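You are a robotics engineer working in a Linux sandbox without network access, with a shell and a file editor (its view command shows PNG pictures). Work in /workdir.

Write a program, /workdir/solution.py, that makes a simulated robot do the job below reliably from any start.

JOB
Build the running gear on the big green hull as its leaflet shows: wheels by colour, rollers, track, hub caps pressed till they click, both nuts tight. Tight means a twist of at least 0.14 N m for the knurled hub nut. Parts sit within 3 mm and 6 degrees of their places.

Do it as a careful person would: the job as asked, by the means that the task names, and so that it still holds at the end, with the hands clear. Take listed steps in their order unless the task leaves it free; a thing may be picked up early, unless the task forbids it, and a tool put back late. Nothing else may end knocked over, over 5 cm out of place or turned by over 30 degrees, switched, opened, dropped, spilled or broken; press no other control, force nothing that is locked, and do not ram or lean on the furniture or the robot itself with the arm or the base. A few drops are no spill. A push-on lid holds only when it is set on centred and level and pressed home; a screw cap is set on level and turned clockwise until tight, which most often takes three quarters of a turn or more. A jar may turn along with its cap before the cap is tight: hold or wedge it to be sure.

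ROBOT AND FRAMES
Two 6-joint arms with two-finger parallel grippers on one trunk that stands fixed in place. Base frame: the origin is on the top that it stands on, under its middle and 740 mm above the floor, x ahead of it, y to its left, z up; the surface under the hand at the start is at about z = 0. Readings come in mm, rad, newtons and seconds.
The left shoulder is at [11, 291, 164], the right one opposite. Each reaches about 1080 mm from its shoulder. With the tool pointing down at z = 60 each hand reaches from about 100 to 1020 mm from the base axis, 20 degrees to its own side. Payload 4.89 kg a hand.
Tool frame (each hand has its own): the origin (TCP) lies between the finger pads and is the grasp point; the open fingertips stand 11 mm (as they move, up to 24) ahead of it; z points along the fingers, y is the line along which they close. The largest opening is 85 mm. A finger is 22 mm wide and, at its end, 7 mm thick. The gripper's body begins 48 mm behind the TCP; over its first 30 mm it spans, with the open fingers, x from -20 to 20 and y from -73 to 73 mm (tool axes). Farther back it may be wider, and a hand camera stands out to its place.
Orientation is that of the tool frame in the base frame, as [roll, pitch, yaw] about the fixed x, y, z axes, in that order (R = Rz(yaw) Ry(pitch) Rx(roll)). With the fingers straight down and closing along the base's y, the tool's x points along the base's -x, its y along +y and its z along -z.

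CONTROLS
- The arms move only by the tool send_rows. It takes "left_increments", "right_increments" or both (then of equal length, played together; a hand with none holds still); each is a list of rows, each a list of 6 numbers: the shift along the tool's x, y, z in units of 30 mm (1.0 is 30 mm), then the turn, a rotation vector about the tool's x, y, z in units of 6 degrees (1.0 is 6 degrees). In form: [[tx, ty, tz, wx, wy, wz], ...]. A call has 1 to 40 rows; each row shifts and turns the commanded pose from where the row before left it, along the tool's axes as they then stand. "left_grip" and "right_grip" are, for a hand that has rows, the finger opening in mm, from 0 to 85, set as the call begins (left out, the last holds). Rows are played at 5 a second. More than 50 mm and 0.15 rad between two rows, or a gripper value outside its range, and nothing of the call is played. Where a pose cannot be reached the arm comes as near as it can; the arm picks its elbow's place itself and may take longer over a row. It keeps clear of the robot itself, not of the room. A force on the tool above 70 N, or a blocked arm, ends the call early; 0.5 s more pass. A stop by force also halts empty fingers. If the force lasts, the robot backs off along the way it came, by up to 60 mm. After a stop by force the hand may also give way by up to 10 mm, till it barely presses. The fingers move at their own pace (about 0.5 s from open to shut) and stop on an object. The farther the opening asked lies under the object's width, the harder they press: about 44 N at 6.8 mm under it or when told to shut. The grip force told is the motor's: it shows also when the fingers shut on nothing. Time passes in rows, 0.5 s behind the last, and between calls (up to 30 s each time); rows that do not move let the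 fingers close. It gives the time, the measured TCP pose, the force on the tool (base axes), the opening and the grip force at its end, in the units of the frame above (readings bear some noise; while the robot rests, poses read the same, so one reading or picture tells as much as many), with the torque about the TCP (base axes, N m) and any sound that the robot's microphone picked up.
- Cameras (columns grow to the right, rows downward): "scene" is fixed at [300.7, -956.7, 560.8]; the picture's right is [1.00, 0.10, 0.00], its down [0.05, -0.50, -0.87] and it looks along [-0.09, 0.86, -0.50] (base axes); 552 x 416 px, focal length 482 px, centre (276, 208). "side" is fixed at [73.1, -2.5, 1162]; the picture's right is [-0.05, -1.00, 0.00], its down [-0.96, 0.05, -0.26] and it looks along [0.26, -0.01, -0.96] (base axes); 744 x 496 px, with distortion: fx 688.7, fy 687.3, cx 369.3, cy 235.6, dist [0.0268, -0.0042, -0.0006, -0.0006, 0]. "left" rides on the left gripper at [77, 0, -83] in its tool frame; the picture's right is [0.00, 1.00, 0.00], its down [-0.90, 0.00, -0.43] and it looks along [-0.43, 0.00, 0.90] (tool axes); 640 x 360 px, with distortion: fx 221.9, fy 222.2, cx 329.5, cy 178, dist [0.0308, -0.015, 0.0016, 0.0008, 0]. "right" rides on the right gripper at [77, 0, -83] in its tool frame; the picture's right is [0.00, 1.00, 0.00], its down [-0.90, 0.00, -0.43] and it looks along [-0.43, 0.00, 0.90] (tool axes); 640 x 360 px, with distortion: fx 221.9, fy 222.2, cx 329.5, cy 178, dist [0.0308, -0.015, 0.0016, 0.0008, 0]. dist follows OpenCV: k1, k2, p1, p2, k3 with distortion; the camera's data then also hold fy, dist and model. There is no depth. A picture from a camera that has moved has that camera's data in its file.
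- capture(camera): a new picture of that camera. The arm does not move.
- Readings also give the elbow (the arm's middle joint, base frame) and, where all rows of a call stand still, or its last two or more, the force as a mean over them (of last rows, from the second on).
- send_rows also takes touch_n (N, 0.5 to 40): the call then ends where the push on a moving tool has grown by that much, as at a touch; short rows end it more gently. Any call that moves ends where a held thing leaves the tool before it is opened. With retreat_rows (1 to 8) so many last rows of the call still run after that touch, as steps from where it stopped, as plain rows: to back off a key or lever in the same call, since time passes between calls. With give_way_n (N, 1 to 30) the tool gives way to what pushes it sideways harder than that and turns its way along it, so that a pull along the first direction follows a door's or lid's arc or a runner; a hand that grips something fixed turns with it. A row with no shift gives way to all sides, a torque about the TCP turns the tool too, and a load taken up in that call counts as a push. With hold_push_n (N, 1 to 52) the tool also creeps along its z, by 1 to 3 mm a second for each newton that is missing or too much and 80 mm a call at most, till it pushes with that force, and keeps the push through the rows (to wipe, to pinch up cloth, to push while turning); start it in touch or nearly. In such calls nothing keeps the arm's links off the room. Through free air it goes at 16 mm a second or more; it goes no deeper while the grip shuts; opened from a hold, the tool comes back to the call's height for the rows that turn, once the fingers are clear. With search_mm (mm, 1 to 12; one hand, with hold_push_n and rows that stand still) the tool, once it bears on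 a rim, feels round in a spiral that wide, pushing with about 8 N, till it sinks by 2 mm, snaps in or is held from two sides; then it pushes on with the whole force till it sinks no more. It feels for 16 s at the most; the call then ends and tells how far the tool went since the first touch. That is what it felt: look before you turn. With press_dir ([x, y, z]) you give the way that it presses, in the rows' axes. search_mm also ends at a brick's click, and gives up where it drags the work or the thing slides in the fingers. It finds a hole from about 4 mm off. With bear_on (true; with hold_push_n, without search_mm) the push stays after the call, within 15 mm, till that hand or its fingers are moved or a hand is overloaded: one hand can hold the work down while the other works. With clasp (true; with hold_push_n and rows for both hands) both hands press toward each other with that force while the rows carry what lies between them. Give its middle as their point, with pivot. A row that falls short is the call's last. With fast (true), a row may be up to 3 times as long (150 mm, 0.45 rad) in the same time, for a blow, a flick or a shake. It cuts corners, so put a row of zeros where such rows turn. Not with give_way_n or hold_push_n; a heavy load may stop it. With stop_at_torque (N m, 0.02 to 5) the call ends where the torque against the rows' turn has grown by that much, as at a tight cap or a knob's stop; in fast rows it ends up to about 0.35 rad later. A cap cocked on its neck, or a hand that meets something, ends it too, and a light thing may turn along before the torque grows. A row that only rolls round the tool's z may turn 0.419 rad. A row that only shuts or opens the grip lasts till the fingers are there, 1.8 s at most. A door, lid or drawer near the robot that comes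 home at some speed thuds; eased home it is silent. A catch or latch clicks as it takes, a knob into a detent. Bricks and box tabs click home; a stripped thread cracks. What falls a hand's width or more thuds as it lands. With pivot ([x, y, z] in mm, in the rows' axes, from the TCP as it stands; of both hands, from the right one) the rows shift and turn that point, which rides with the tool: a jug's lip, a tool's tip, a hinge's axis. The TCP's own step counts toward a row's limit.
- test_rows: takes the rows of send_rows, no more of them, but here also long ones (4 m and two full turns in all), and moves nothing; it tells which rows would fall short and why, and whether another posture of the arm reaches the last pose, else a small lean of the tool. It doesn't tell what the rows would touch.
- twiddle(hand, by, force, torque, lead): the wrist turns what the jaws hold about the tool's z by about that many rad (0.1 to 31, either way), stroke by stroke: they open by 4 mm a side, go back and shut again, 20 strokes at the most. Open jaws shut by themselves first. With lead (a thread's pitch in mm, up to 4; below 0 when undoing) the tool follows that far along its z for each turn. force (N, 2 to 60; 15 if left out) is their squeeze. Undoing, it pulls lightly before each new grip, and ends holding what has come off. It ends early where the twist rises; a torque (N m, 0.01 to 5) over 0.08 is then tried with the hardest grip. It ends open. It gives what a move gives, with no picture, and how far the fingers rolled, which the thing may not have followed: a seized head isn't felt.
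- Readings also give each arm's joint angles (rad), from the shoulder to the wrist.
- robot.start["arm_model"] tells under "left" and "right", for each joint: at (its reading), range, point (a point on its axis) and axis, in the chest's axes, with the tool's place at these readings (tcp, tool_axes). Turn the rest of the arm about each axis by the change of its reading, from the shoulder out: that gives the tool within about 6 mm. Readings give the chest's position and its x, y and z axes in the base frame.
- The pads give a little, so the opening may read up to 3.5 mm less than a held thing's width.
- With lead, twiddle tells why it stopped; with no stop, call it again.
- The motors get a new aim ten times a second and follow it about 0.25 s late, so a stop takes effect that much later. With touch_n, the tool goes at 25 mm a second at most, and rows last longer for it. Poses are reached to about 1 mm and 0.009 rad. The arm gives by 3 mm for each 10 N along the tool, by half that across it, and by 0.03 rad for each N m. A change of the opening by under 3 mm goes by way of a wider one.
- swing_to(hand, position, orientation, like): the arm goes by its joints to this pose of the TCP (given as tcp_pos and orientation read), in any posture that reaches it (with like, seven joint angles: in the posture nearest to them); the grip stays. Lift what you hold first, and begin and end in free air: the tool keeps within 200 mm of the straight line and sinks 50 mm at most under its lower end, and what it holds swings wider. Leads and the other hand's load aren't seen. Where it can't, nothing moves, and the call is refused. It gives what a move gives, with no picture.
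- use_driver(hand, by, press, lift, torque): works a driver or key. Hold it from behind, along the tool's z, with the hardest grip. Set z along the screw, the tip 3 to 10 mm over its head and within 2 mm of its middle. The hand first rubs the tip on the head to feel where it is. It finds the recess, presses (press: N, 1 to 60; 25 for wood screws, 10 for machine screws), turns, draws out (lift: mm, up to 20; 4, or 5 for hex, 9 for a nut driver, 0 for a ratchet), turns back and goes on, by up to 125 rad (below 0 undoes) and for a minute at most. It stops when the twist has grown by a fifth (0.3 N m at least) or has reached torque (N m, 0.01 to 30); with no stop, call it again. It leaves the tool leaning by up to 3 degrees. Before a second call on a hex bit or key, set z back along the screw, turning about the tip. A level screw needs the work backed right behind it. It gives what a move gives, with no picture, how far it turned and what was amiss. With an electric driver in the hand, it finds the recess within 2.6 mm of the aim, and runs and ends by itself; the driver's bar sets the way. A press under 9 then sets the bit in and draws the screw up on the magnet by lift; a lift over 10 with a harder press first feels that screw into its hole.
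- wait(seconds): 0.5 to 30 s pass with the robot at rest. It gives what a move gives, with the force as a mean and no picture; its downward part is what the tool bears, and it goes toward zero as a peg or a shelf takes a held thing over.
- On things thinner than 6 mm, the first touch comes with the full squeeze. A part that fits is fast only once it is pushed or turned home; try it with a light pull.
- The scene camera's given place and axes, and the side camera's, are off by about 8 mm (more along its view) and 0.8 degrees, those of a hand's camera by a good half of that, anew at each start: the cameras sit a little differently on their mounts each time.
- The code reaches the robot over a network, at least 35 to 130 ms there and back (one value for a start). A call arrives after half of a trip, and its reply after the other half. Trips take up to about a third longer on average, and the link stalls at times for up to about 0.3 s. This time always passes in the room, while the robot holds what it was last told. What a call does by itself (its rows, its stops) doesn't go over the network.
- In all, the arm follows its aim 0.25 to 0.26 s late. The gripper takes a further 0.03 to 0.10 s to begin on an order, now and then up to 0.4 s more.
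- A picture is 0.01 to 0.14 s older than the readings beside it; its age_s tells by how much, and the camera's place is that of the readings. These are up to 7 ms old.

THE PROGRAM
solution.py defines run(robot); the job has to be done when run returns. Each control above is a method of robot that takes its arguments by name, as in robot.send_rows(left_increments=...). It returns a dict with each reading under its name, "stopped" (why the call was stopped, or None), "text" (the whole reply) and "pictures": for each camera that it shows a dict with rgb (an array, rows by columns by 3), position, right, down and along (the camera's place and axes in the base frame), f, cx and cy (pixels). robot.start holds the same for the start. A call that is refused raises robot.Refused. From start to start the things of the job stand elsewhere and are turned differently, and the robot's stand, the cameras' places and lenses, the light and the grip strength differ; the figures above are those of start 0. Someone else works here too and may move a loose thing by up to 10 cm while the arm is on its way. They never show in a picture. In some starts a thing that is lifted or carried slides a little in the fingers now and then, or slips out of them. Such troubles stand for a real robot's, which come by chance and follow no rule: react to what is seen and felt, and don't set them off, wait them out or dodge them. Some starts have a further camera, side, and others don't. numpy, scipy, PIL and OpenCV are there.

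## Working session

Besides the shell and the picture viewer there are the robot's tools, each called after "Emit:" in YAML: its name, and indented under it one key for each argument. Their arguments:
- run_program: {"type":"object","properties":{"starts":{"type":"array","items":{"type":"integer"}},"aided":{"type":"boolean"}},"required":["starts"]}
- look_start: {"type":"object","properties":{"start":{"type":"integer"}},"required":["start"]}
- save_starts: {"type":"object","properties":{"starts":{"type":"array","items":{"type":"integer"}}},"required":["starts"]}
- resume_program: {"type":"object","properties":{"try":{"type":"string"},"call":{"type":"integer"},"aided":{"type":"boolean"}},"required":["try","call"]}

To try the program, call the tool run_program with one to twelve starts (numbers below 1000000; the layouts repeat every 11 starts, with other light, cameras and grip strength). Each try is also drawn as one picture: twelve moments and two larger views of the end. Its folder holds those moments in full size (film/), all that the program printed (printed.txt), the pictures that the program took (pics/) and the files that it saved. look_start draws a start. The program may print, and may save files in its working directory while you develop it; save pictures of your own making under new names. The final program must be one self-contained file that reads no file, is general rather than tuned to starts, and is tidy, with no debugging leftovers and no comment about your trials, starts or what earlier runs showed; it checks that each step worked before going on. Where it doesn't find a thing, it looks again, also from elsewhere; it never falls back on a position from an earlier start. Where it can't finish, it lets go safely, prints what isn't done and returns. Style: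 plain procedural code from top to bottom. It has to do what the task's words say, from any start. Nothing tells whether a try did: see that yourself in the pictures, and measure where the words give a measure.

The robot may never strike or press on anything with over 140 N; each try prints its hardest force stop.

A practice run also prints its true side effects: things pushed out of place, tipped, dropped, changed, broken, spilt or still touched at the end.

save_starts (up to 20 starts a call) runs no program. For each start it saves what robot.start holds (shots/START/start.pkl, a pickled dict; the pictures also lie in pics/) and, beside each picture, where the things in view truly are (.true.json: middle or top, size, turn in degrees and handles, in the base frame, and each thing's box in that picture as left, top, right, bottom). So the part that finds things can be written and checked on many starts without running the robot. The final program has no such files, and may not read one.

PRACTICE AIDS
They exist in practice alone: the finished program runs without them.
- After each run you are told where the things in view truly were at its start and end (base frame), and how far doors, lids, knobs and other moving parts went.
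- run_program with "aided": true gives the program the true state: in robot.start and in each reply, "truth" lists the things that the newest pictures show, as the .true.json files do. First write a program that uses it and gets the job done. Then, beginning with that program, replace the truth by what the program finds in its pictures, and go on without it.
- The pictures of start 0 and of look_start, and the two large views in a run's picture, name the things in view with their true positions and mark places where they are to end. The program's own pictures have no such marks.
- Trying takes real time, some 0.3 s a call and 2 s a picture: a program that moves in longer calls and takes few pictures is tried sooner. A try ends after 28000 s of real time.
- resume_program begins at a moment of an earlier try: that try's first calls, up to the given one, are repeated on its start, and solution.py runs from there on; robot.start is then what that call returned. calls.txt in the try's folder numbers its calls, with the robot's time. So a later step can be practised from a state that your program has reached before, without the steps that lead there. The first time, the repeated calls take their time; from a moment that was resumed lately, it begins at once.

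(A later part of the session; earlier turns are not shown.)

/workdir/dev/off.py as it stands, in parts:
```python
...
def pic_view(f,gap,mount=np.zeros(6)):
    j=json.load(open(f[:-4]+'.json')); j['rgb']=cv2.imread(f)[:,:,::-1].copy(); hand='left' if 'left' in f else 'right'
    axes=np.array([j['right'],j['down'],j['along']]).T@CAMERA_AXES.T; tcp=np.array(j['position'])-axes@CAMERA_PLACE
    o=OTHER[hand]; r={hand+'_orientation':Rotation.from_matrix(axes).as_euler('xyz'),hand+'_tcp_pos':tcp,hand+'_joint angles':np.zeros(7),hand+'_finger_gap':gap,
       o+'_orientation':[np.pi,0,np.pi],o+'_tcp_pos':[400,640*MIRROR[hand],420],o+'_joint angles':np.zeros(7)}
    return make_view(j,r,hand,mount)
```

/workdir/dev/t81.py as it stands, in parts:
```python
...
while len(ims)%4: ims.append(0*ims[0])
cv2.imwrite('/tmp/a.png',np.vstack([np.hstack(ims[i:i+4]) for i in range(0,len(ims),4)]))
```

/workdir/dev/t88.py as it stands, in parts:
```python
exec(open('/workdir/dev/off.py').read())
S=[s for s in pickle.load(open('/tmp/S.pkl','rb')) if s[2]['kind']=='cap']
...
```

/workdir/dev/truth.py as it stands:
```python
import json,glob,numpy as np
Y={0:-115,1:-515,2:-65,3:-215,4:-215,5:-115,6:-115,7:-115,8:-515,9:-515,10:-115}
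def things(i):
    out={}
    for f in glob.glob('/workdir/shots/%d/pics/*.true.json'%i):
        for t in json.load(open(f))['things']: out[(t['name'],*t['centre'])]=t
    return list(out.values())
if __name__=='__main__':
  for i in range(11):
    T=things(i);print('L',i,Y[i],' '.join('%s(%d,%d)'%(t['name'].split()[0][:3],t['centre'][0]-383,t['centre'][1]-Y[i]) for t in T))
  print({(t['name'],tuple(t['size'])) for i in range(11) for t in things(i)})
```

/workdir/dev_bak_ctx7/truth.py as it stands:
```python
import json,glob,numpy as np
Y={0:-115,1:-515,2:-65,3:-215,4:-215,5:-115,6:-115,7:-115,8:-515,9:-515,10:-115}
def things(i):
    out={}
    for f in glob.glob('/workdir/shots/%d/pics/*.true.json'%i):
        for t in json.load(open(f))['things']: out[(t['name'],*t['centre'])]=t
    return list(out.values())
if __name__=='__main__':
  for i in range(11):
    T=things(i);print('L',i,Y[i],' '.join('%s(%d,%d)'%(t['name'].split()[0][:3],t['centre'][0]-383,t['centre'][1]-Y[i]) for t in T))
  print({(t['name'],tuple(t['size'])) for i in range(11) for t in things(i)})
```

Emit:
run_program:
  starts: [69,70,71,72,73,74,75,76,77,78,79,80]

```text
start 69: the program ran to its end; ended at 1020 s after 514 calls; force stops 0; side effects: none; picture: runs/026_start69/film.png
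truly, at the start (base frame, mm): road wheel middle [484.0, 120.0, 10.0], turned 138.0 degrees; road wheel middle [284.0, -18.0, 10.0], turned 129.0 degrees; road wheel middle [380.0, 125.0, 10.0], turned -103.0 degrees; road wheel middle [428.0, 48.0, 10.0], turned -12.0 degrees; road wheel middle [264.0, 84.0, 10.0], turned -108.0 degrees; road wheel middle [186.0, 133.0, 10.0], turned -162.0 degrees; idler wheel middle [562.0, 77.0, 10.0], turned -130.0 degrees; toothed drive wheel middle [488.0, 203.0, 10.0], turned -131.0 degrees; return roller middle [437.0, -462.0, 10.0], turned -74.0 degrees; return roller middle [385.0, -467.0, 10.0], turned -72.0 degrees; return roller middle [501.0, -597.0, 10.0], turned 71.0 degrees; moulded track middle [175.0, -201.0, 9.0], turned 84.0 degrees; hub cap middle [279.0, -450.0, 6.0], turned 27.0 degrees; hub cap middle [222.0, -431.0, 6.0], turned -14.0 degrees; hub cap middle [370.0, -548.0, 6.0], turned -148.0 degrees; hub cap middle [254.0, -314.0, 6.0], turned 72.0 degrees
truly, at the end (base frame, mm): road wheel middle [383.0, -87.0, 162.0], turned 159.0 degrees; road wheel middle [383.0, -138.0, 162.0], turned 179.0 degrees; road wheel middle [383.0, -189.0, 162.0], turned -152.0 degrees; road wheel middle [383.0, -240.0, 162.0], turned 9.0 degrees; road wheel middle [383.0, -291.0, 162.0], turned -158.0 degrees; road wheel middle [384.0, -343.0, 162.0], turned -112.0 degrees; idler wheel middle [405.0, -41.0, 162.0], turned -80.0 degrees; toothed drive wheel middle [405.0, -388.0, 162.0], turned -150.0 degrees; return roller middle [414.0, -215.0, 162.0], turned -134.0 degrees; return roller middle [414.0, -317.0, 162.0], turned -112.0 degrees; return roller middle [414.0, -113.0, 162.0], turned 71.0 degrees;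 moulded track middle [395.0, -216.0, 163.0], turned -90.0 degrees; hub cap middle [383.0, -189.0, 178.0], turned 47.0 degrees; hub cap middle [383.0, -240.0, 178.0], turned 6.0 degrees; hub cap middle [383.0, -138.0, 178.0], turned -129.0 degrees; hub cap middle [383.0, -343.0, 178.0], turned 91.0 degrees
Trying again: the nut slipped out of the fingers.
The running gear is built.

start 70: the program ran to its end; ended at 1392 s after 710 calls; force stops 0; side effects: none; picture: runs/026_start70/film.png
truly, at the start (base frame, mm): road wheel middle [334.0, 166.0, 10.0], turned -85.0 degrees; road wheel middle [242.0, 67.0, 10.0], turned -119.0 degrees; road wheel middle [472.0, 131.0, 10.0], turned 86.0 degrees; road wheel middle [431.0, 56.0, 10.0], turned 9.0 degrees; road wheel middle [334.0, 47.0, 10.0], turned 140.0 degrees; road wheel middle [171.0, 117.0, 10.0], turned -90.0 degrees; idler wheel middle [636.0, 89.0, 10.0], turned -11.0 degrees; toothed drive wheel middle [575.0, 177.0, 10.0], turned 29.0 degrees; return roller middle [516.0, -379.0, 10.0], turned -88.0 degrees; return roller middle [390.0, -538.0, 10.0], turned -84.0 degrees; return roller middle [385.0, -491.0, 10.0], turned 8.0 degrees; moulded track middle [262.0, -200.0, 9.0], turned -98.0 degrees; hub cap middle [310.0, -501.0, 6.0], turned -112.0 degrees; hub cap middle [165.0, -390.0, 6.0], turned 151.0 degrees; hub cap middle [120.0, -534.0, 6.0], turned 63.0 degrees; hub cap middle [277.0, -458.0, 6.0], turned -124.0 degrees
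truly, at the end (base frame, mm): road wheel middle [383.0, -87.0, 162.0], turned -61.0 degrees; road wheel middle [383.0, -138.0, 162.0], turned -68.0 degrees; road wheel middle [383.0, -343.0, 162.0], turned 134.0 degrees; road wheel middle [383.0, -241.0, 162.0], turned 80.0 degrees; road wheel middle [383.0, -292.0, 162.0], turned 100.0 degrees; road wheel middle [383.0, -189.0, 162.0], turned -141.0 degrees; idler wheel middle [405.0, -42.0, 162.0], turned 9.0 degrees; toothed drive wheel middle [405.0, -388.0, 162.0], turned 19.0 degrees; return roller middle [414.0, -317.0, 162.0], turned -88.0 degrees; return roller middle [414.0, -113.0, 162.0], turned -54.0 degrees; return roller middle [414.0, -215.0, 162.0], turned 8.0 degrees; moulded track middle [394.0, -215.0, 163.0], turned -90.0 degrees; hub cap middle [383.0, -87.0, 178.0], turned -112.0 degrees; hub cap middle [383.0, -343.0, 178.0], turned 0.0 degrees; hub cap middle [383.0, -292.0, 178.0], turned 113.0 degrees; hub cap middle [383.0, -190.0, 178.0], turned -104.0 degrees
Trying again: the dark wheel does not sit right in the fingers.
Trying again: the cap slipped out of the fingers.
The running gear is built.

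start 71: the program ran to its end; ended at 1151 s after 595 calls; force stops 0; side effects: none; picture: runs/026_start71/film.png
truly, at the start (base frame, mm): road wheel middle [317.0, 239.0, 10.0], turned 42.0 degrees; road wheel middle [194.0, 151.0, 10.0], turned -58.0 degrees; road wheel middle [455.0, 290.0, 10.0], turned -102.0 degrees; road wheel middle [500.0, 142.0, 10.0], turned 178.0 degrees; road wheel middle [447.0, 204.0, 10.0], turned -104.0 degrees; road wheel middle [272.0, 159.0, 10.0], turned 66.0 degrees; idler wheel middle [648.0, 159.0, 10.0], turned 34.0 degrees; toothed drive wheel middle [545.0, 269.0, 10.0], turned 180.0 degrees; return roller middle [454.0, -383.0, 10.0], turned -157.0 degrees; return roller middle [503.0, -317.0, 10.0], turned -57.0 degrees; return roller middle [466.0, -434.0, 10.0], turned 31.0 degrees; moulded track middle [207.0, -88.0, 9.0], turned -110.0 degrees; hub cap middle [270.0, -343.0, 6.0], turned -155.0 degrees; hub cap middle [406.0, -444.0, 6.0], turned -128.0 degrees; hub cap middle [188.0, -376.0, 6.0], turned 62.0 degrees; hub cap middle [311.0, -352.0, 6.0], turned 60.0 degrees
truly, at the end (base frame, mm): road wheel middle [383.0, 13.0, 162.0], turned 142.0 degrees; road wheel middle [382.0, -191.0, 162.0], turned -108.0 degrees; road wheel middle [382.0, -89.0, 162.0], turned -152.0 degrees; road wheel middle [382.0, -140.0, 162.0], turned -122.0 degrees; road wheel middle [383.0, -38.0, 162.0], turned -54.0 degrees; road wheel middle [382.0, -242.0, 162.0], turned 117.0 degrees; idler wheel middle [405.0, 59.0, 162.0], turned 73.0 degrees; toothed drive wheel middle [404.0, -288.0, 162.0], turned 161.0 degrees; return roller middle [413.0, -115.0, 162.0], turned -156.0 degrees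; return roller middle [413.0, -216.0, 162.0], turned -20.0 degrees; return roller middle [413.0, -13.0, 162.0], turned 61.0 degrees; moulded track middle [393.0, -114.0, 163.0], turned -90.0 degrees; hub cap middle [382.0, -191.0, 178.0], turned -134.0 degrees; hub cap middle [383.0, 14.0, 178.0], turned -118.0 degrees; hub cap middle [382.0, -242.0, 178.0], turned 62.0 degrees; hub cap middle [383.0, -89.0, 178.0], turned 80.0 degrees
The running gear is built.

start 72: the program ran to its end; ended at 1218 s after 627 calls; force stops 0; side effects: none; picture: runs/026_start72/film.png
truly, at the start (base frame, mm): road wheel middle [333.0, 226.0, 10.0], turned -97.0 degrees; road wheel middle [110.0, 72.0, 10.0], turned -10.0 degrees; road wheel middle [341.0, 329.0, 10.0], turned -83.0 degrees; road wheel middle [456.0, 179.0, 10.0], turned -7.0 degrees; road wheel middle [290.0, 159.0, 10.0], turned -81.0 degrees; road wheel middle [221.0, 218.0, 10.0], turned -112.0 degrees; idler wheel middle [594.0, 165.0, 10.0], turned -93.0 degrees; toothed drive wheel middle [451.0, 278.0, 10.0], turned 96.0 degrees; return roller middle [496.0, -319.0, 10.0], turned 0.0 degrees; return roller middle [442.0, -369.0, 10.0], turned -86.0 degrees; return roller middle [453.0, -478.0, 10.0], turned -36.0 degrees; moulded track middle [273.0, -90.0, 9.0], turned -90.0 degrees; hub cap middle [170.0, -256.0, 6.0], turned -2.0 degrees; hub cap middle [264.0, -332.0, 6.0], turned -174.0 degrees; hub cap middle [248.0, -397.0, 6.0], turned -172.0 degrees; hub cap middle [226.0, -313.0, 6.0], turned 41.0 degrees
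truly, at the end (base frame, mm): road wheel middle [383.0, -140.0, 162.0], turned -47.0 degrees; road wheel middle [383.0, -191.0, 162.0], turned -60.0 degrees; road wheel middle [383.0, -89.0, 162.0], turned 147.0 degrees; road wheel middle [383.0, 13.0, 162.0], turned 12.0 degrees; road wheel middle [383.0, -38.0, 162.0], turned -30.0 degrees; road wheel middle [382.0, -243.0, 162.0], turned -52.0 degrees; idler wheel middle [405.0, 59.0, 162.0], turned -15.0 degrees; toothed drive wheel middle [404.0, -288.0, 162.0], turned 66.0 degrees; return roller middle [413.0, -217.0, 162.0], turned -68.0 degrees; return roller middle [414.0, -115.0, 162.0], turned -156.0 degrees; return roller middle [414.0, -13.0, 162.0], turned -37.0 degrees; moulded track middle [394.0, -114.0, 163.0], turned -90.0 degrees; hub cap middle [383.0, -140.0, 178.0], turned 100.0 degrees; hub cap middle [383.0, -89.0, 178.0], turned -152.0 degrees; hub cap middle [383.0, -243.0, 178.0], turned -152.0 degrees; hub cap middle [383.0, -191.0, 178.0], turned 90.0 degrees
Trying again: the fingers did not close on the tan wheel.
Trying again: the nut slipped out of the fingers.
The running gear is built.

start 73: the program ran to its end; ended at 1118 s after 555 calls; force stops 0; side effects: none; picture: runs/026_start73/film.png
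truly, at the start (base frame, mm): road wheel middle [356.0, 316.0, 10.0], turned -175.0 degrees; road wheel middle [216.0, 155.0, 10.0], turned -74.0 degrees; road wheel middle [405.0, 230.0, 10.0], turned -87.0 degrees; road wheel middle [514.0, 49.0, 10.0], turned -175.0 degrees; road wheel middle [325.0, 177.0, 10.0], turned 105.0 degrees; road wheel middle [127.0, 210.0, 10.0], turned -127.0 degrees; idler wheel middle [490.0, 163.0, 10.0], turned -66.0 degrees; toothed drive wheel middle [589.0, 198.0, 10.0], turned -69.0 degrees; return roller middle [392.0, -356.0, 10.0], turned 33.0 degrees; return roller middle [378.0, -442.0, 10.0], turned -131.0 degrees; return roller middle [480.0, -424.0, 10.0], turned -62.0 degrees; moulded track middle [280.0, -114.0, 9.0], turned -92.0 degrees; hub cap middle [206.0, -292.0, 6.0], turned -64.0 degrees; hub cap middle [250.0, -437.0, 6.0], turned -126.0 degrees; hub cap middle [177.0, -434.0, 6.0], turned -167.0 degrees; hub cap middle [261.0, -369.0, 6.0], turned 63.0 degrees
truly, at the end (base frame, mm): road wheel middle [383.0, 12.0, 162.0], turned 178.0 degrees; road wheel middle [383.0, -192.0, 162.0], turned -124.0 degrees; road wheel middle [383.0, -90.0, 162.0], turned -137.0 degrees; road wheel middle [383.0, -141.0, 162.0], turned 104.0 degrees; road wheel middle [383.0, -39.0, 162.0], turned 155.0 degrees; road wheel middle [383.0, -244.0, 162.0], turned -38.0 degrees; idler wheel middle [405.0, 58.0, 162.0], turned -46.0 degrees; toothed drive wheel middle [405.0, -289.0, 162.0], turned -159.0 degrees; return roller middle [414.0, -218.0, 162.0], turned -48.0 degrees; return roller middle [414.0, -14.0, 162.0], turned -132.0 degrees; return roller middle [414.0, -116.0, 162.0], turned -81.0 degrees;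 moulded track middle [394.0, -116.0, 163.0], turned -90.0 degrees; hub cap middle [383.0, -141.0, 178.0], turned -83.0 degrees; hub cap middle [383.0, -192.0, 178.0], turned -106.0 degrees; hub cap middle [383.0, -244.0, 178.0], turned -55.0 degrees; hub cap middle [383.0, -90.0, 178.0], turned 83.0 degrees
The running gear is built.

start 74: the program ran to its end; ended at 1076 s after 542 calls; force stops 2, the hardest at 73 N; side effects: none; picture: runs/026_start74/film.png
truly, at the start (base frame, mm): road wheel middle [343.0, -170.0, 10.0], turned -99.0 degrees; road wheel middle [190.0, -289.0, 10.0], turned -76.0 degrees; road wheel middle [417.0, -146.0, 10.0], turned -115.0 degrees; road wheel middle [434.0, -225.0, 10.0], turned -102.0 degrees; road wheel middle [300.0, -233.0, 10.0], turned -87.0 degrees; road wheel middle [225.0, -163.0, 10.0], turned 20.0 degrees; idler wheel middle [561.0, -201.0, 10.0], turned -78.0 degrees; toothed drive wheel middle [485.0, -73.0, 10.0], turned 65.0 degrees; return roller middle [467.0, -809.0, 10.0], turned -56.0 degrees; return roller middle [285.0, -774.0, 10.0], turned 167.0 degrees; return roller middle [491.0, -873.0, 10.0], turned 27.0 degrees; moulded track middle [273.0, -477.0, 9.0], turned -91.0 degrees; hub cap middle [126.0, -779.0, 6.0], turned 50.0 degrees; hub cap middle [195.0, -847.0, 6.0], turned 156.0 degrees; hub cap middle [265.0, -857.0, 6.0], turned -122.0 degrees; hub cap middle [283.0, -736.0, 6.0], turned 140.0 degrees
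truly, at the end (base frame, mm): road wheel middle [384.0, -387.0, 162.0], turned -119.0 degrees; road wheel middle [384.0, -438.0, 162.0], turned -55.0 degrees; road wheel middle [384.0, -643.0, 162.0], turned -66.0 degrees; road wheel middle [384.0, -541.0, 162.0], turned -51.0 degrees; road wheel middle [384.0, -592.0, 162.0], turned -125.0 degrees; road wheel middle [384.0, -490.0, 162.0], turned 92.0 degrees; idler wheel middle [406.0, -342.0, 162.0], turned -56.0 degrees; toothed drive wheel middle [405.0, -688.0, 162.0], turned 73.0 degrees; return roller middle [415.0, -515.0, 162.0], turned -54.0 degrees; return roller middle [415.0, -413.0, 162.0], turned -128.0 degrees; return roller middle [414.0, -617.0, 162.0], turned 31.0 degrees; moulded track middle [394.0, -515.0, 163.0], turned -90.0 degrees; hub cap middle [384.0, -592.0, 178.0], turned 70.0 degrees; hub cap middle [384.0, -540.0, 178.0], turned 176.0 degrees; hub cap middle [383.0, -643.0, 178.0], turned -103.0 degrees; hub cap middle [384.0, -387.0, 178.0], turned 140.0 degrees
Trying again: the fingers did not close on the green wheel.
The running gear is built.

start 75: the program ran to its end; ended at 3418 s after 1497 calls; force stops 0; side effects: none; picture: runs/026_start75/film.png
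truly, at the start (base frame, mm): road wheel middle [336.0, -140.0, 10.0], turned 16.0 degrees; road wheel middle [268.0, -224.0, 10.0], turned -109.0 degrees; road wheel middle [470.0, -93.0, 10.0], turned 40.0 degrees; road wheel middle [504.0, -232.0, 10.0], turned -105.0 degrees; road wheel middle [353.0, -252.0, 10.0], turned -1.0 degrees; road wheel middle [128.0, -181.0, 10.0], turned 34.0 degrees; idler wheel middle [678.0, -252.0, 10.0], turned -51.0 degrees; toothed drive wheel middle [573.0, -177.0, 10.0], turned -75.0 degrees; return roller middle [295.0, -741.0, 10.0], turned 135.0 degrees; return roller middle [395.0, -790.0, 10.0], turned -100.0 degrees; return roller middle [448.0, -864.0, 10.0], turned 138.0 degrees; moulded track middle [231.0, -496.0, 9.0], turned -94.0 degrees; hub cap middle [148.0, -715.0, 6.0], turned 65.0 degrees; hub cap middle [238.0, -813.0, 6.0], turned -54.0 degrees; hub cap middle [104.0, -843.0, 6.0], turned 95.0 degrees; hub cap middle [314.0, -624.0, 6.0], turned 41.0 degrees
truly, at the end (base frame, mm): road wheel middle [384.0, -387.0, 162.0], turned 37.0 degrees; road wheel middle [384.0, -438.0, 162.0], turned -70.0 degrees; road wheel middle [384.0, -489.0, 162.0], turned -11.0 degrees; road wheel middle [505.0, -326.0, 10.0], turned -110.0 degrees; road wheel middle [353.0, -252.0, 10.0], turned -1.0 degrees; road wheel middle [128.0, -181.0, 10.0], turned 34.0 degrees; idler wheel middle [678.0, -252.0, 10.0], turned -51.0 degrees; toothed drive wheel middle [573.0, -177.0, 10.0], turned -75.0 degrees; return roller middle [295.0, -741.0, 10.0], turned 135.0 degrees; return roller middle [395.0, -790.0, 10.0], turned -100.0 degrees; return roller middle [448.0, -864.0, 10.0], turned 138.0 degrees; moulded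 track middle [231.0, -496.0, 9.0], turned -94.0 degrees; hub cap middle [148.0, -715.0, 6.0], turned 65.0 degrees; hub cap middle [238.0, -813.0, 6.0], turned -54.0 degrees; hub cap middle [104.0, -843.0, 6.0], turned 95.0 degrees; hub cap middle [314.0, -624.0, 6.0], turned 41.0 degrees
Trying again: the fingers did not close on the dark wheel.
Trying again: the hand did not get to a dark wheel.
Trying again: the hand did not get to a dark wheel.
Trying again: the hand did not get to a dark wheel.
Trying again: the hand did not get to a dark wheel.
Trying again: the hand did not get to a dark wheel.
Trying again: the hand did not get to a dark wheel.
Trying again: the hand did not get to a dark wheel.
Trying again: the hand did not get to a dark wheel.
Trying again: the hand did not get to a dark wheel.
Trying again: the hand did not get to a dark wheel.
Trying again: the hand did not get to a dark wheel.
Trying again: the hand did not get to a dark wheel.
Stopped: the dark wheel could not be fitted.
Not fitted: dark wheel, green wheel, tan wheel, idler, drive wheel, roller, roller, roller, track, cap, cap, cap, cap, cap, cap, nut, nut.

start 76: the program ran to its end; ended at 1099 s after 545 calls; force stops 0; side effects: none; picture: runs/026_start76/film.png
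truly, at the start (base frame, mm): road wheel middle [340.0, 254.0, 10.0], turned -104.0 degrees; road wheel middle [64.0, 99.0, 10.0], turned -136.0 degrees; road wheel middle [329.0, 338.0, 10.0], turned -105.0 degrees; road wheel middle [400.0, 164.0, 10.0], turned -77.0 degrees; road wheel middle [227.0, 147.0, 10.0], turned -94.0 degrees; road wheel middle [137.0, 162.0, 10.0], turned -31.0 degrees; idler wheel middle [532.0, 153.0, 10.0], turned -79.0 degrees; toothed drive wheel middle [577.0, 224.0, 10.0], turned 53.0 degrees; return roller middle [510.0, -287.0, 10.0], turned -83.0 degrees; return roller middle [435.0, -429.0, 10.0], turned -87.0 degrees; return roller middle [479.0, -374.0, 10.0], turned 7.0 degrees; moulded track middle [191.0, -191.0, 9.0], turned -98.0 degrees; hub cap middle [294.0, -171.0, 6.0], turned -176.0 degrees; hub cap middle [312.0, -337.0, 6.0], turned 58.0 degrees; hub cap middle [275.0, -415.0, 6.0], turned -108.0 degrees; hub cap middle [318.0, -243.0, 6.0], turned 126.0 degrees
truly, at the end (base frame, mm): road wheel middle [383.0, 12.0, 162.0], turned -95.0 degrees; road wheel middle [383.0, -192.0, 162.0], turned -66.0 degrees; road wheel middle [383.0, -244.0, 162.0], turned 104.0 degrees; road wheel middle [383.0, -141.0, 162.0], turned -28.0 degrees; road wheel middle [383.0, -39.0, 162.0], turned -45.0 degrees; road wheel middle [383.0, -90.0, 162.0], turned 39.0 degrees; idler wheel middle [405.0, 58.0, 162.0], turned -27.0 degrees; toothed drive wheel middle [405.0, -289.0, 162.0], turned 4.0 degrees; return roller middle [414.0, -218.0, 162.0], turned -154.0 degrees; return roller middle [414.0, -14.0, 162.0], turned -86.0 degrees; return roller middle [414.0, -116.0, 162.0], turned 7.0 degrees; moulded track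 middle [395.0, -116.0, 163.0], turned -90.0 degrees; hub cap middle [383.0, -90.0, 178.0], turned -126.0 degrees; hub cap middle [383.0, -39.0, 178.0], turned 78.0 degrees; hub cap middle [383.0, -141.0, 178.0], turned -88.0 degrees; hub cap middle [383.0, -244.0, 178.0], turned 145.0 degrees
The running gear is built.

start 77: the program ran to its end; ended at 1214 s after 576 calls; force stops 0; side effects: none; picture: runs/026_start77/film.png
truly, at the start (base frame, mm): road wheel middle [337.0, 326.0, 10.0], turned -165.0 degrees; road wheel middle [140.0, 126.0, 10.0], turned -51.0 degrees; road wheel middle [432.0, 238.0, 10.0], turned 128.0 degrees; road wheel middle [507.0, 42.0, 10.0], turned 69.0 degrees; road wheel middle [318.0, 162.0, 10.0], turned -13.0 degrees; road wheel middle [165.0, 268.0, 10.0], turned 171.0 degrees; idler wheel middle [445.0, 160.0, 10.0], turned 135.0 degrees; toothed drive wheel middle [591.0, 237.0, 10.0], turned -69.0 degrees; return roller middle [480.0, -253.0, 10.0], turned -127.0 degrees; return roller middle [448.0, -438.0, 10.0], turned 99.0 degrees; return roller middle [433.0, -383.0, 10.0], turned 131.0 degrees; moulded track middle [226.0, -117.0, 9.0], turned -78.0 degrees; hub cap middle [182.0, -340.0, 6.0], turned -177.0 degrees; hub cap middle [231.0, -378.0, 6.0], turned -57.0 degrees; hub cap middle [270.0, -403.0, 6.0], turned -145.0 degrees; hub cap middle [312.0, -361.0, 6.0], turned -91.0 degrees
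truly, at the end (base frame, mm): road wheel middle [383.0, 13.0, 162.0], turned 14.0 degrees; road wheel middle [383.0, -191.0, 162.0], turned -91.0 degrees; road wheel middle [383.0, -89.0, 162.0], turned 77.0 degrees; road wheel middle [383.0, -140.0, 162.0], turned 9.0 degrees; road wheel middle [383.0, -38.0, 162.0], turned 37.0 degrees; road wheel middle [382.0, -243.0, 162.0], turned -119.0 degrees; idler wheel middle [406.0, 59.0, 162.0], turned 155.0 degrees; toothed drive wheel middle [404.0, -288.0, 162.0], turned -120.0 degrees; return roller middle [413.0, -217.0, 162.0], turned -130.0 degrees; return roller middle [414.0, -13.0, 162.0], turned 99.0 degrees; return roller middle [414.0, -115.0, 162.0], turned 130.0 degrees; moulded track middle [394.0, -115.0, 163.0], turned -90.0 degrees; hub cap middle [383.0, -191.0, 178.0], turned -178.0 degrees; hub cap middle [383.0, -140.0, 178.0], turned -37.0 degrees; hub cap middle [383.0, -89.0, 178.0], turned -125.0 degrees; hub cap middle [383.0, -38.0, 178.0], turned -71.0 degrees
The running gear is built.

start 78: the program ran to its end; ended at 1131 s after 567 calls; force stops 2, the hardest at 74 N; side effects: none; picture: runs/026_start78/film.png
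truly, at the start (base frame, mm): road wheel middle [174.0, -258.0, 10.0], turned -92.0 degrees; road wheel middle [149.0, -183.0, 10.0], turned 165.0 degrees; road wheel middle [290.0, -205.0, 10.0], turned -90.0 degrees; road wheel middle [417.0, -253.0, 10.0], turned -98.0 degrees; road wheel middle [353.0, -265.0, 10.0], turned -92.0 degrees; road wheel middle [151.0, -93.0, 10.0], turned 59.0 degrees; idler wheel middle [547.0, -252.0, 10.0], turned 2.0 degrees; toothed drive wheel middle [423.0, -100.0, 10.0], turned -159.0 degrees; return roller middle [304.0, -746.0, 10.0], turned -95.0 degrees; return roller middle [405.0, -804.0, 10.0], turned -21.0 degrees; return roller middle [362.0, -763.0, 10.0], turned -28.0 degrees; moulded track middle [240.0, -513.0, 9.0], turned -91.0 degrees; hub cap middle [155.0, -633.0, 6.0], turned -171.0 degrees; hub cap middle [96.0, -771.0, 6.0], turned -124.0 degrees; hub cap middle [150.0, -726.0, 6.0], turned 95.0 degrees; hub cap middle [278.0, -810.0, 6.0], turned 69.0 degrees
truly, at the end (base frame, mm): road wheel middle [383.0, -540.0, 162.0], turned -103.0 degrees; road wheel middle [383.0, -591.0, 162.0], turned 114.0 degrees; road wheel middle [383.0, -489.0, 162.0], turned -140.0 degrees; road wheel middle [384.0, -387.0, 162.0], turned -108.0 degrees; road wheel middle [383.0, -438.0, 162.0], turned 5.0 degrees; road wheel middle [382.0, -643.0, 162.0], turned 108.0 degrees; idler wheel middle [406.0, -342.0, 162.0], turned 62.0 degrees; toothed drive wheel middle [404.0, -688.0, 162.0], turned -180.0 degrees; return roller middle [415.0, -413.0, 162.0], turned -96.0 degrees; return roller middle [413.0, -617.0, 162.0], turned -23.0 degrees; return roller middle [414.0, -515.0, 162.0], turned -68.0 degrees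; moulded track middle [393.0, -515.0, 163.0], turned -90.0 degrees; hub cap middle [382.0, -643.0, 178.0], turned -152.0 degrees; hub cap middle [383.0, -540.0, 178.0], turned -104.0 degrees; hub cap middle [382.0, -592.0, 178.0], turned -154.0 degrees; hub cap middle [384.0, -387.0, 178.0], turned 66.0 degrees
Trying again: the cap slipped out of the fingers.
The running gear is built.

start 79: the program ran to its end; ended at 1213 s after 610 calls; force stops 0; side effects: none; picture: runs/026_start79/film.png
truly, at the start (base frame, mm): road wheel middle [337.0, 353.0, 10.0], turned -117.0 degrees; road wheel middle [270.0, 194.0, 10.0], turned -112.0 degrees; road wheel middle [456.0, 357.0, 10.0], turned 38.0 degrees; road wheel middle [432.0, 208.0, 10.0], turned 54.0 degrees; road wheel middle [349.0, 215.0, 10.0], turned -85.0 degrees; road wheel middle [170.0, 207.0, 10.0], turned -77.0 degrees; idler wheel middle [621.0, 209.0, 10.0], turned 142.0 degrees; toothed drive wheel middle [612.0, 280.0, 10.0], turned -71.0 degrees; return roller middle [303.0, -274.0, 10.0], turned -170.0 degrees; return roller middle [495.0, -262.0, 10.0], turned 109.0 degrees; return roller middle [447.0, -414.0, 10.0], turned -164.0 degrees; moulded track middle [207.0, -57.0, 9.0], turned 67.0 degrees; hub cap middle [233.0, -282.0, 6.0], turned 139.0 degrees; hub cap middle [286.0, -365.0, 6.0], turned 23.0 degrees; hub cap middle [191.0, -411.0, 6.0], turned 162.0 degrees; hub cap middle [440.0, -373.0, 6.0], turned -65.0 degrees
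truly, at the end (base frame, mm): road wheel middle [383.0, 62.0, 162.0], turned -56.0 degrees; road wheel middle [383.0, 11.0, 162.0], turned -63.0 degrees; road wheel middle [383.0, -40.0, 162.0], turned -18.0 degrees; road wheel middle [383.0, -91.0, 162.0], turned 103.0 degrees; road wheel middle [383.0, -143.0, 162.0], turned -115.0 degrees; road wheel middle [383.0, -194.0, 162.0], turned -7.0 degrees; idler wheel middle [405.0, 108.0, 162.0], turned -157.0 degrees; toothed drive wheel middle [405.0, -239.0, 162.0], turned -90.0 degrees; return roller middle [414.0, 36.0, 162.0], turned -170.0 degrees; return roller middle [414.0, -168.0, 162.0], turned 90.0 degrees; return roller middle [414.0, -66.0, 162.0], turned -114.0 degrees; moulded track middle [394.0, -66.0, 163.0], turned -90.0 degrees; hub cap middle [383.0, -91.0, 178.0], turned 160.0 degrees; hub cap middle [383.0, -142.0, 178.0], turned 43.0 degrees; hub cap middle [383.0, -194.0, 178.0], turned 172.0 degrees; hub cap middle [383.0, 11.0, 178.0], turned -45.0 degrees
Trying again: the fingers did not close on the tan wheel.
The running gear is built.

start 80: the program ran to its end; ended at 1192 s after 602 calls; force stops 0; side effects: none; picture: runs/026_start80/film.png
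truly, at the start (base frame, mm): road wheel middle [484.0, 120.0, 10.0], turned 138.0 degrees; road wheel middle [284.0, -18.0, 10.0], turned 129.0 degrees; road wheel middle [380.0, 125.0, 10.0], turned -103.0 degrees; road wheel middle [428.0, 48.0, 10.0], turned -12.0 degrees; road wheel middle [264.0, 84.0, 10.0], turned -108.0 degrees; road wheel middle [186.0, 133.0, 10.0], turned -162.0 degrees; idler wheel middle [562.0, 77.0, 10.0], turned -130.0 degrees; toothed drive wheel middle [488.0, 202.0, 10.0], turned -131.0 degrees; return roller middle [437.0, -462.0, 10.0], turned -74.0 degrees; return roller middle [385.0, -467.0, 10.0], turned -72.0 degrees; return roller middle [501.0, -597.0, 10.0], turned 71.0 degrees; moulded track middle [175.0, -201.0, 9.0], turned 84.0 degrees; hub cap middle [279.0, -450.0, 6.0], turned 27.0 degrees; hub cap middle [222.0, -431.0, 6.0], turned -14.0 degrees; hub cap middle [370.0, -548.0, 6.0], turned -149.0 degrees; hub cap middle [254.0, -314.0, 6.0], turned 72.0 degrees
truly, at the end (base frame, mm): road wheel middle [384.0, -87.0, 162.0], turned 157.0 degrees; road wheel middle [383.0, -139.0, 162.0], turned 168.0 degrees; road wheel middle [383.0, -190.0, 162.0], turned -153.0 degrees; road wheel middle [383.0, -241.0, 162.0], turned 7.0 degrees; road wheel middle [383.0, -292.0, 162.0], turned -159.0 degrees; road wheel middle [383.0, -343.0, 162.0], turned -124.0 degrees; idler wheel middle [406.0, -42.0, 162.0], turned -81.0 degrees; toothed drive wheel middle [404.0, -389.0, 162.0], turned -149.0 degrees; return roller middle [414.0, -215.0, 162.0], turned -135.0 degrees; return roller middle [414.0, -317.0, 162.0], turned -113.0 degrees; return roller middle [414.0, -114.0, 162.0], turned 69.0 degrees;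 moulded track middle [394.0, -215.0, 163.0], turned -90.0 degrees; hub cap middle [383.0, -292.0, 178.0], turned 47.0 degrees; hub cap middle [383.0, -241.0, 178.0], turned 5.0 degrees; hub cap middle [383.0, -138.0, 178.0], turned -131.0 degrees; hub cap middle [382.0, -343.0, 178.0], turned 90.0 degrees
The running gear is built.
```

```bash
cd /workdir; md5sum solution.py final_v2.py; ls runs/026_start75 | head; ls runs/026_start75/pics | wc -l; head -3 runs/026_start74/calls.txt; grep -n -i -E 'stop|force' runs/026_start74/calls.txt runs/026_start78/calls.txt | head; ls runs/026_start74/film | head -20
```

```text
b5aa3838130724b8498dd838d49ef8c6  solution.py
b5aa3838130724b8498dd838d49ef8c6  final_v2.py
calls.txt
film
film.png
pics
printed.txt
solution.py
472
1 0.2 s test_rows
2 2.8 s send_rows
3 2.9 s test_rows
00_0s.png
01_35s.png
02_92s.png
03_117s.png
04_169s.png
05_235s.png
06_330s.png
07_461s.png
08_640s.png
09_750s.png
10_948s.png
11_1076s.png
```

View /workdir/runs/026_start75/film.png

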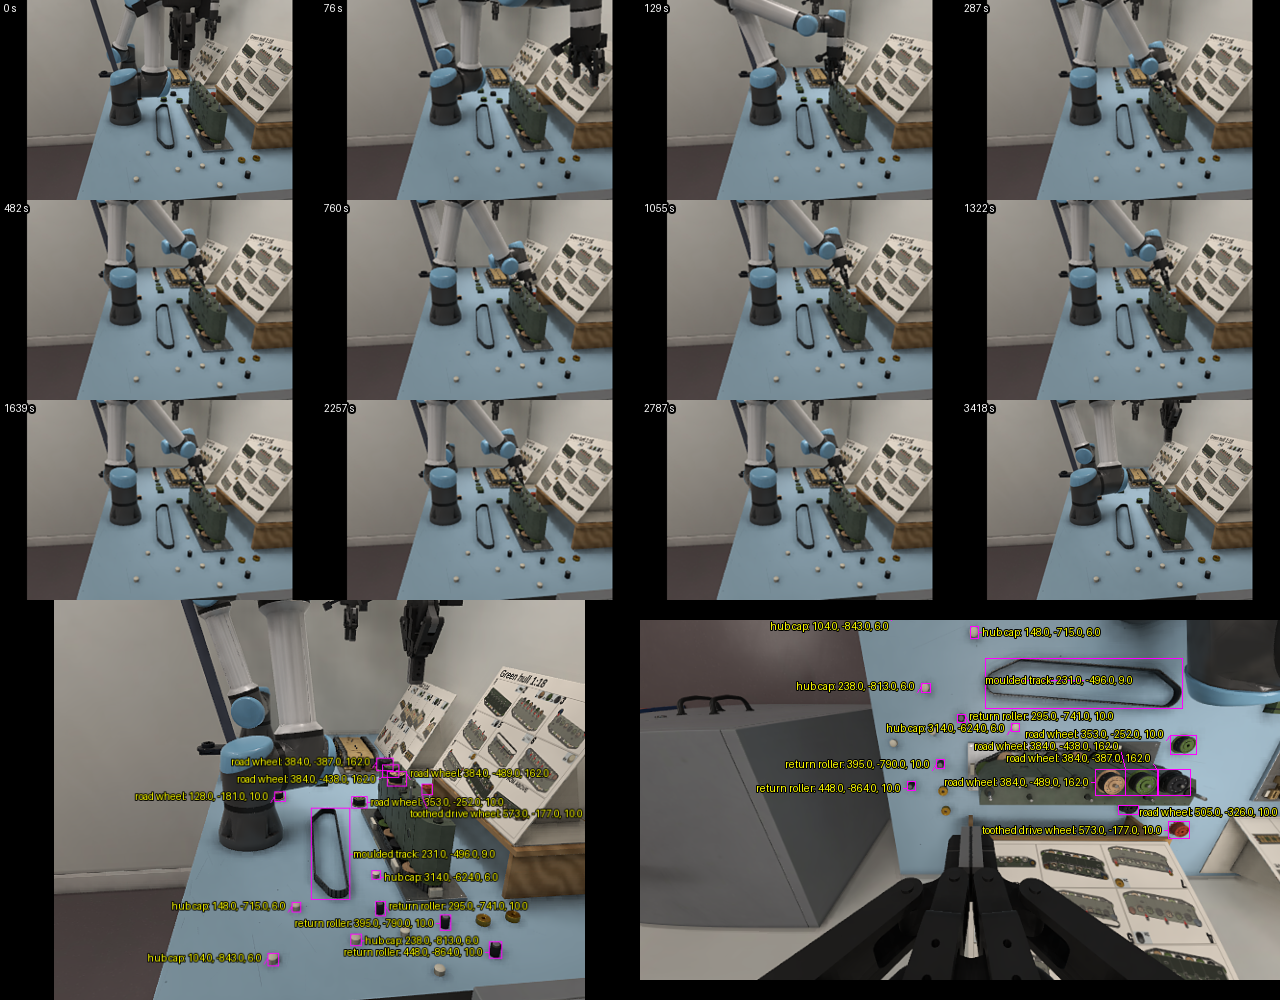

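```bash
cd /workdir; ls runs/026_start75/pics | grep png | sed -n 28,60p | tr '\n' ' '; echo; awk '$1>=125 && $1<=215' runs/026_start75/calls.txt | awk '{printf "%s:%s:%s ",$1,$2,substr($4,1,4)}'; cat > dev/t89.py <<'E'
exec(open('/workdir/dev/off.py').read())
fs=sorted(glob.glob(sys.argv[1]+'/pics/*.png'),key=lambda f:int(f.split('/')[-1].split('_')[0]))[int(sys.argv[2]):int(sys.argv[3])]
ims=[]
for f in fs:
    v=pic_view(f,40); a=cv2.resize(v['rgb'][::-1,::-1,::-1].copy(),(480,270))
    cv2.putText(a,'%s %s'%(f.split('/')[-1][:-4],v['pose'].round().astype(int)),(3,14),0,.45,(0,0,255)); ims.append(a)
while len(ims)%4: ims.append(0*ims[0])
cv2.imwrite('/tmp/a.png',np.vstack([np.hstack(ims[i:i+4]) for i in range(0,len(ims),4)]))
E
python3 dev/t89.py runs/026_start75 28 44
```

```text
1005_right.png 1013_right.png 1018_right.png 1026_right.png 1031_right.png 1038_right.png 1043_right.png 1050_right.png 1056_right.png 1069_right.png 1074_right.png 107_right.png 1082_right.png 1087_right.png 1095_right.png 1097_right.png 1102_right.png 1112_right.png 1117_right.png 111_right.png 1126_right.png 1131_right.png 1139_right.png 1144_right.png 1155_right.png 1160_right.png 1173_right.png 1178_right.png 1188_right.png 1193_right.png 1200_right.png 1205_right.png 1217_right.png 
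125:184.9:send 126:184.9:capt 127:186.2:send 128:189.0:send 129:190.3:send 130:191.9:send 131:191.9:capt 132:204.1:test 133:207.9:send 134:207.9:test 135:209.2:send 136:209.2:capt 137:214.9:send 138:216.0:send 139:218.4:send 140:221.6:send 141:222.5:send 142:224.1:send 143:224.1:capt 144:237.3:test 145:238.5:send 146:238.5:test 147:239.8:send 148:239.8:capt 149:243.3:send 150:246.4:send 151:247.6:send 152:248.8:send 153:249.9:send 154:251.1:send 155:253.3:send 156:256.4:send 157:257.4:send 158:258.9:send 159:259.0:capt 160:273.0:test 161:273.0:test 162:273.6:test 163:277.6:send 164:277.6:test 165:277.6:capt 166:280.8:send 167:281.9:send 168:283.1:send 169:286.2:send 170:287.4:send 171:289.5:send 172:292.7:send 173:293.6:send 174:295.4:send 175:295.4:capt 176:309.6:test 177:310.1:test 178:314.1:send 179:314.1:test 180:314.2:capt 181:319.2:send 182:321.4:send 183:324.6:send 184:325.5:send 185:327.1:send 186:327.1:capt 187:340.1:test 188:341.2:send 189:341.3:test 190:342.5:send 191:342.5:capt 192:346.3:send 193:349.5:send 194:350.6:send 195:351.8:send 196:352.9:send 197:354.1:send 198:356.3:send 199:359.4:send 200:360.4:send 201:362.1:send 202:362.2:capt 203:375.9:test 204:376.0:test 205:376.6:test 206:380.6:send 207:380.6:test 208:380.6:capt 209:384.1:send 210:385.2:send 211:386.4:send 212:389.5:send 213:390.7:send 214:393.0:send 215:396.1:send 
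```

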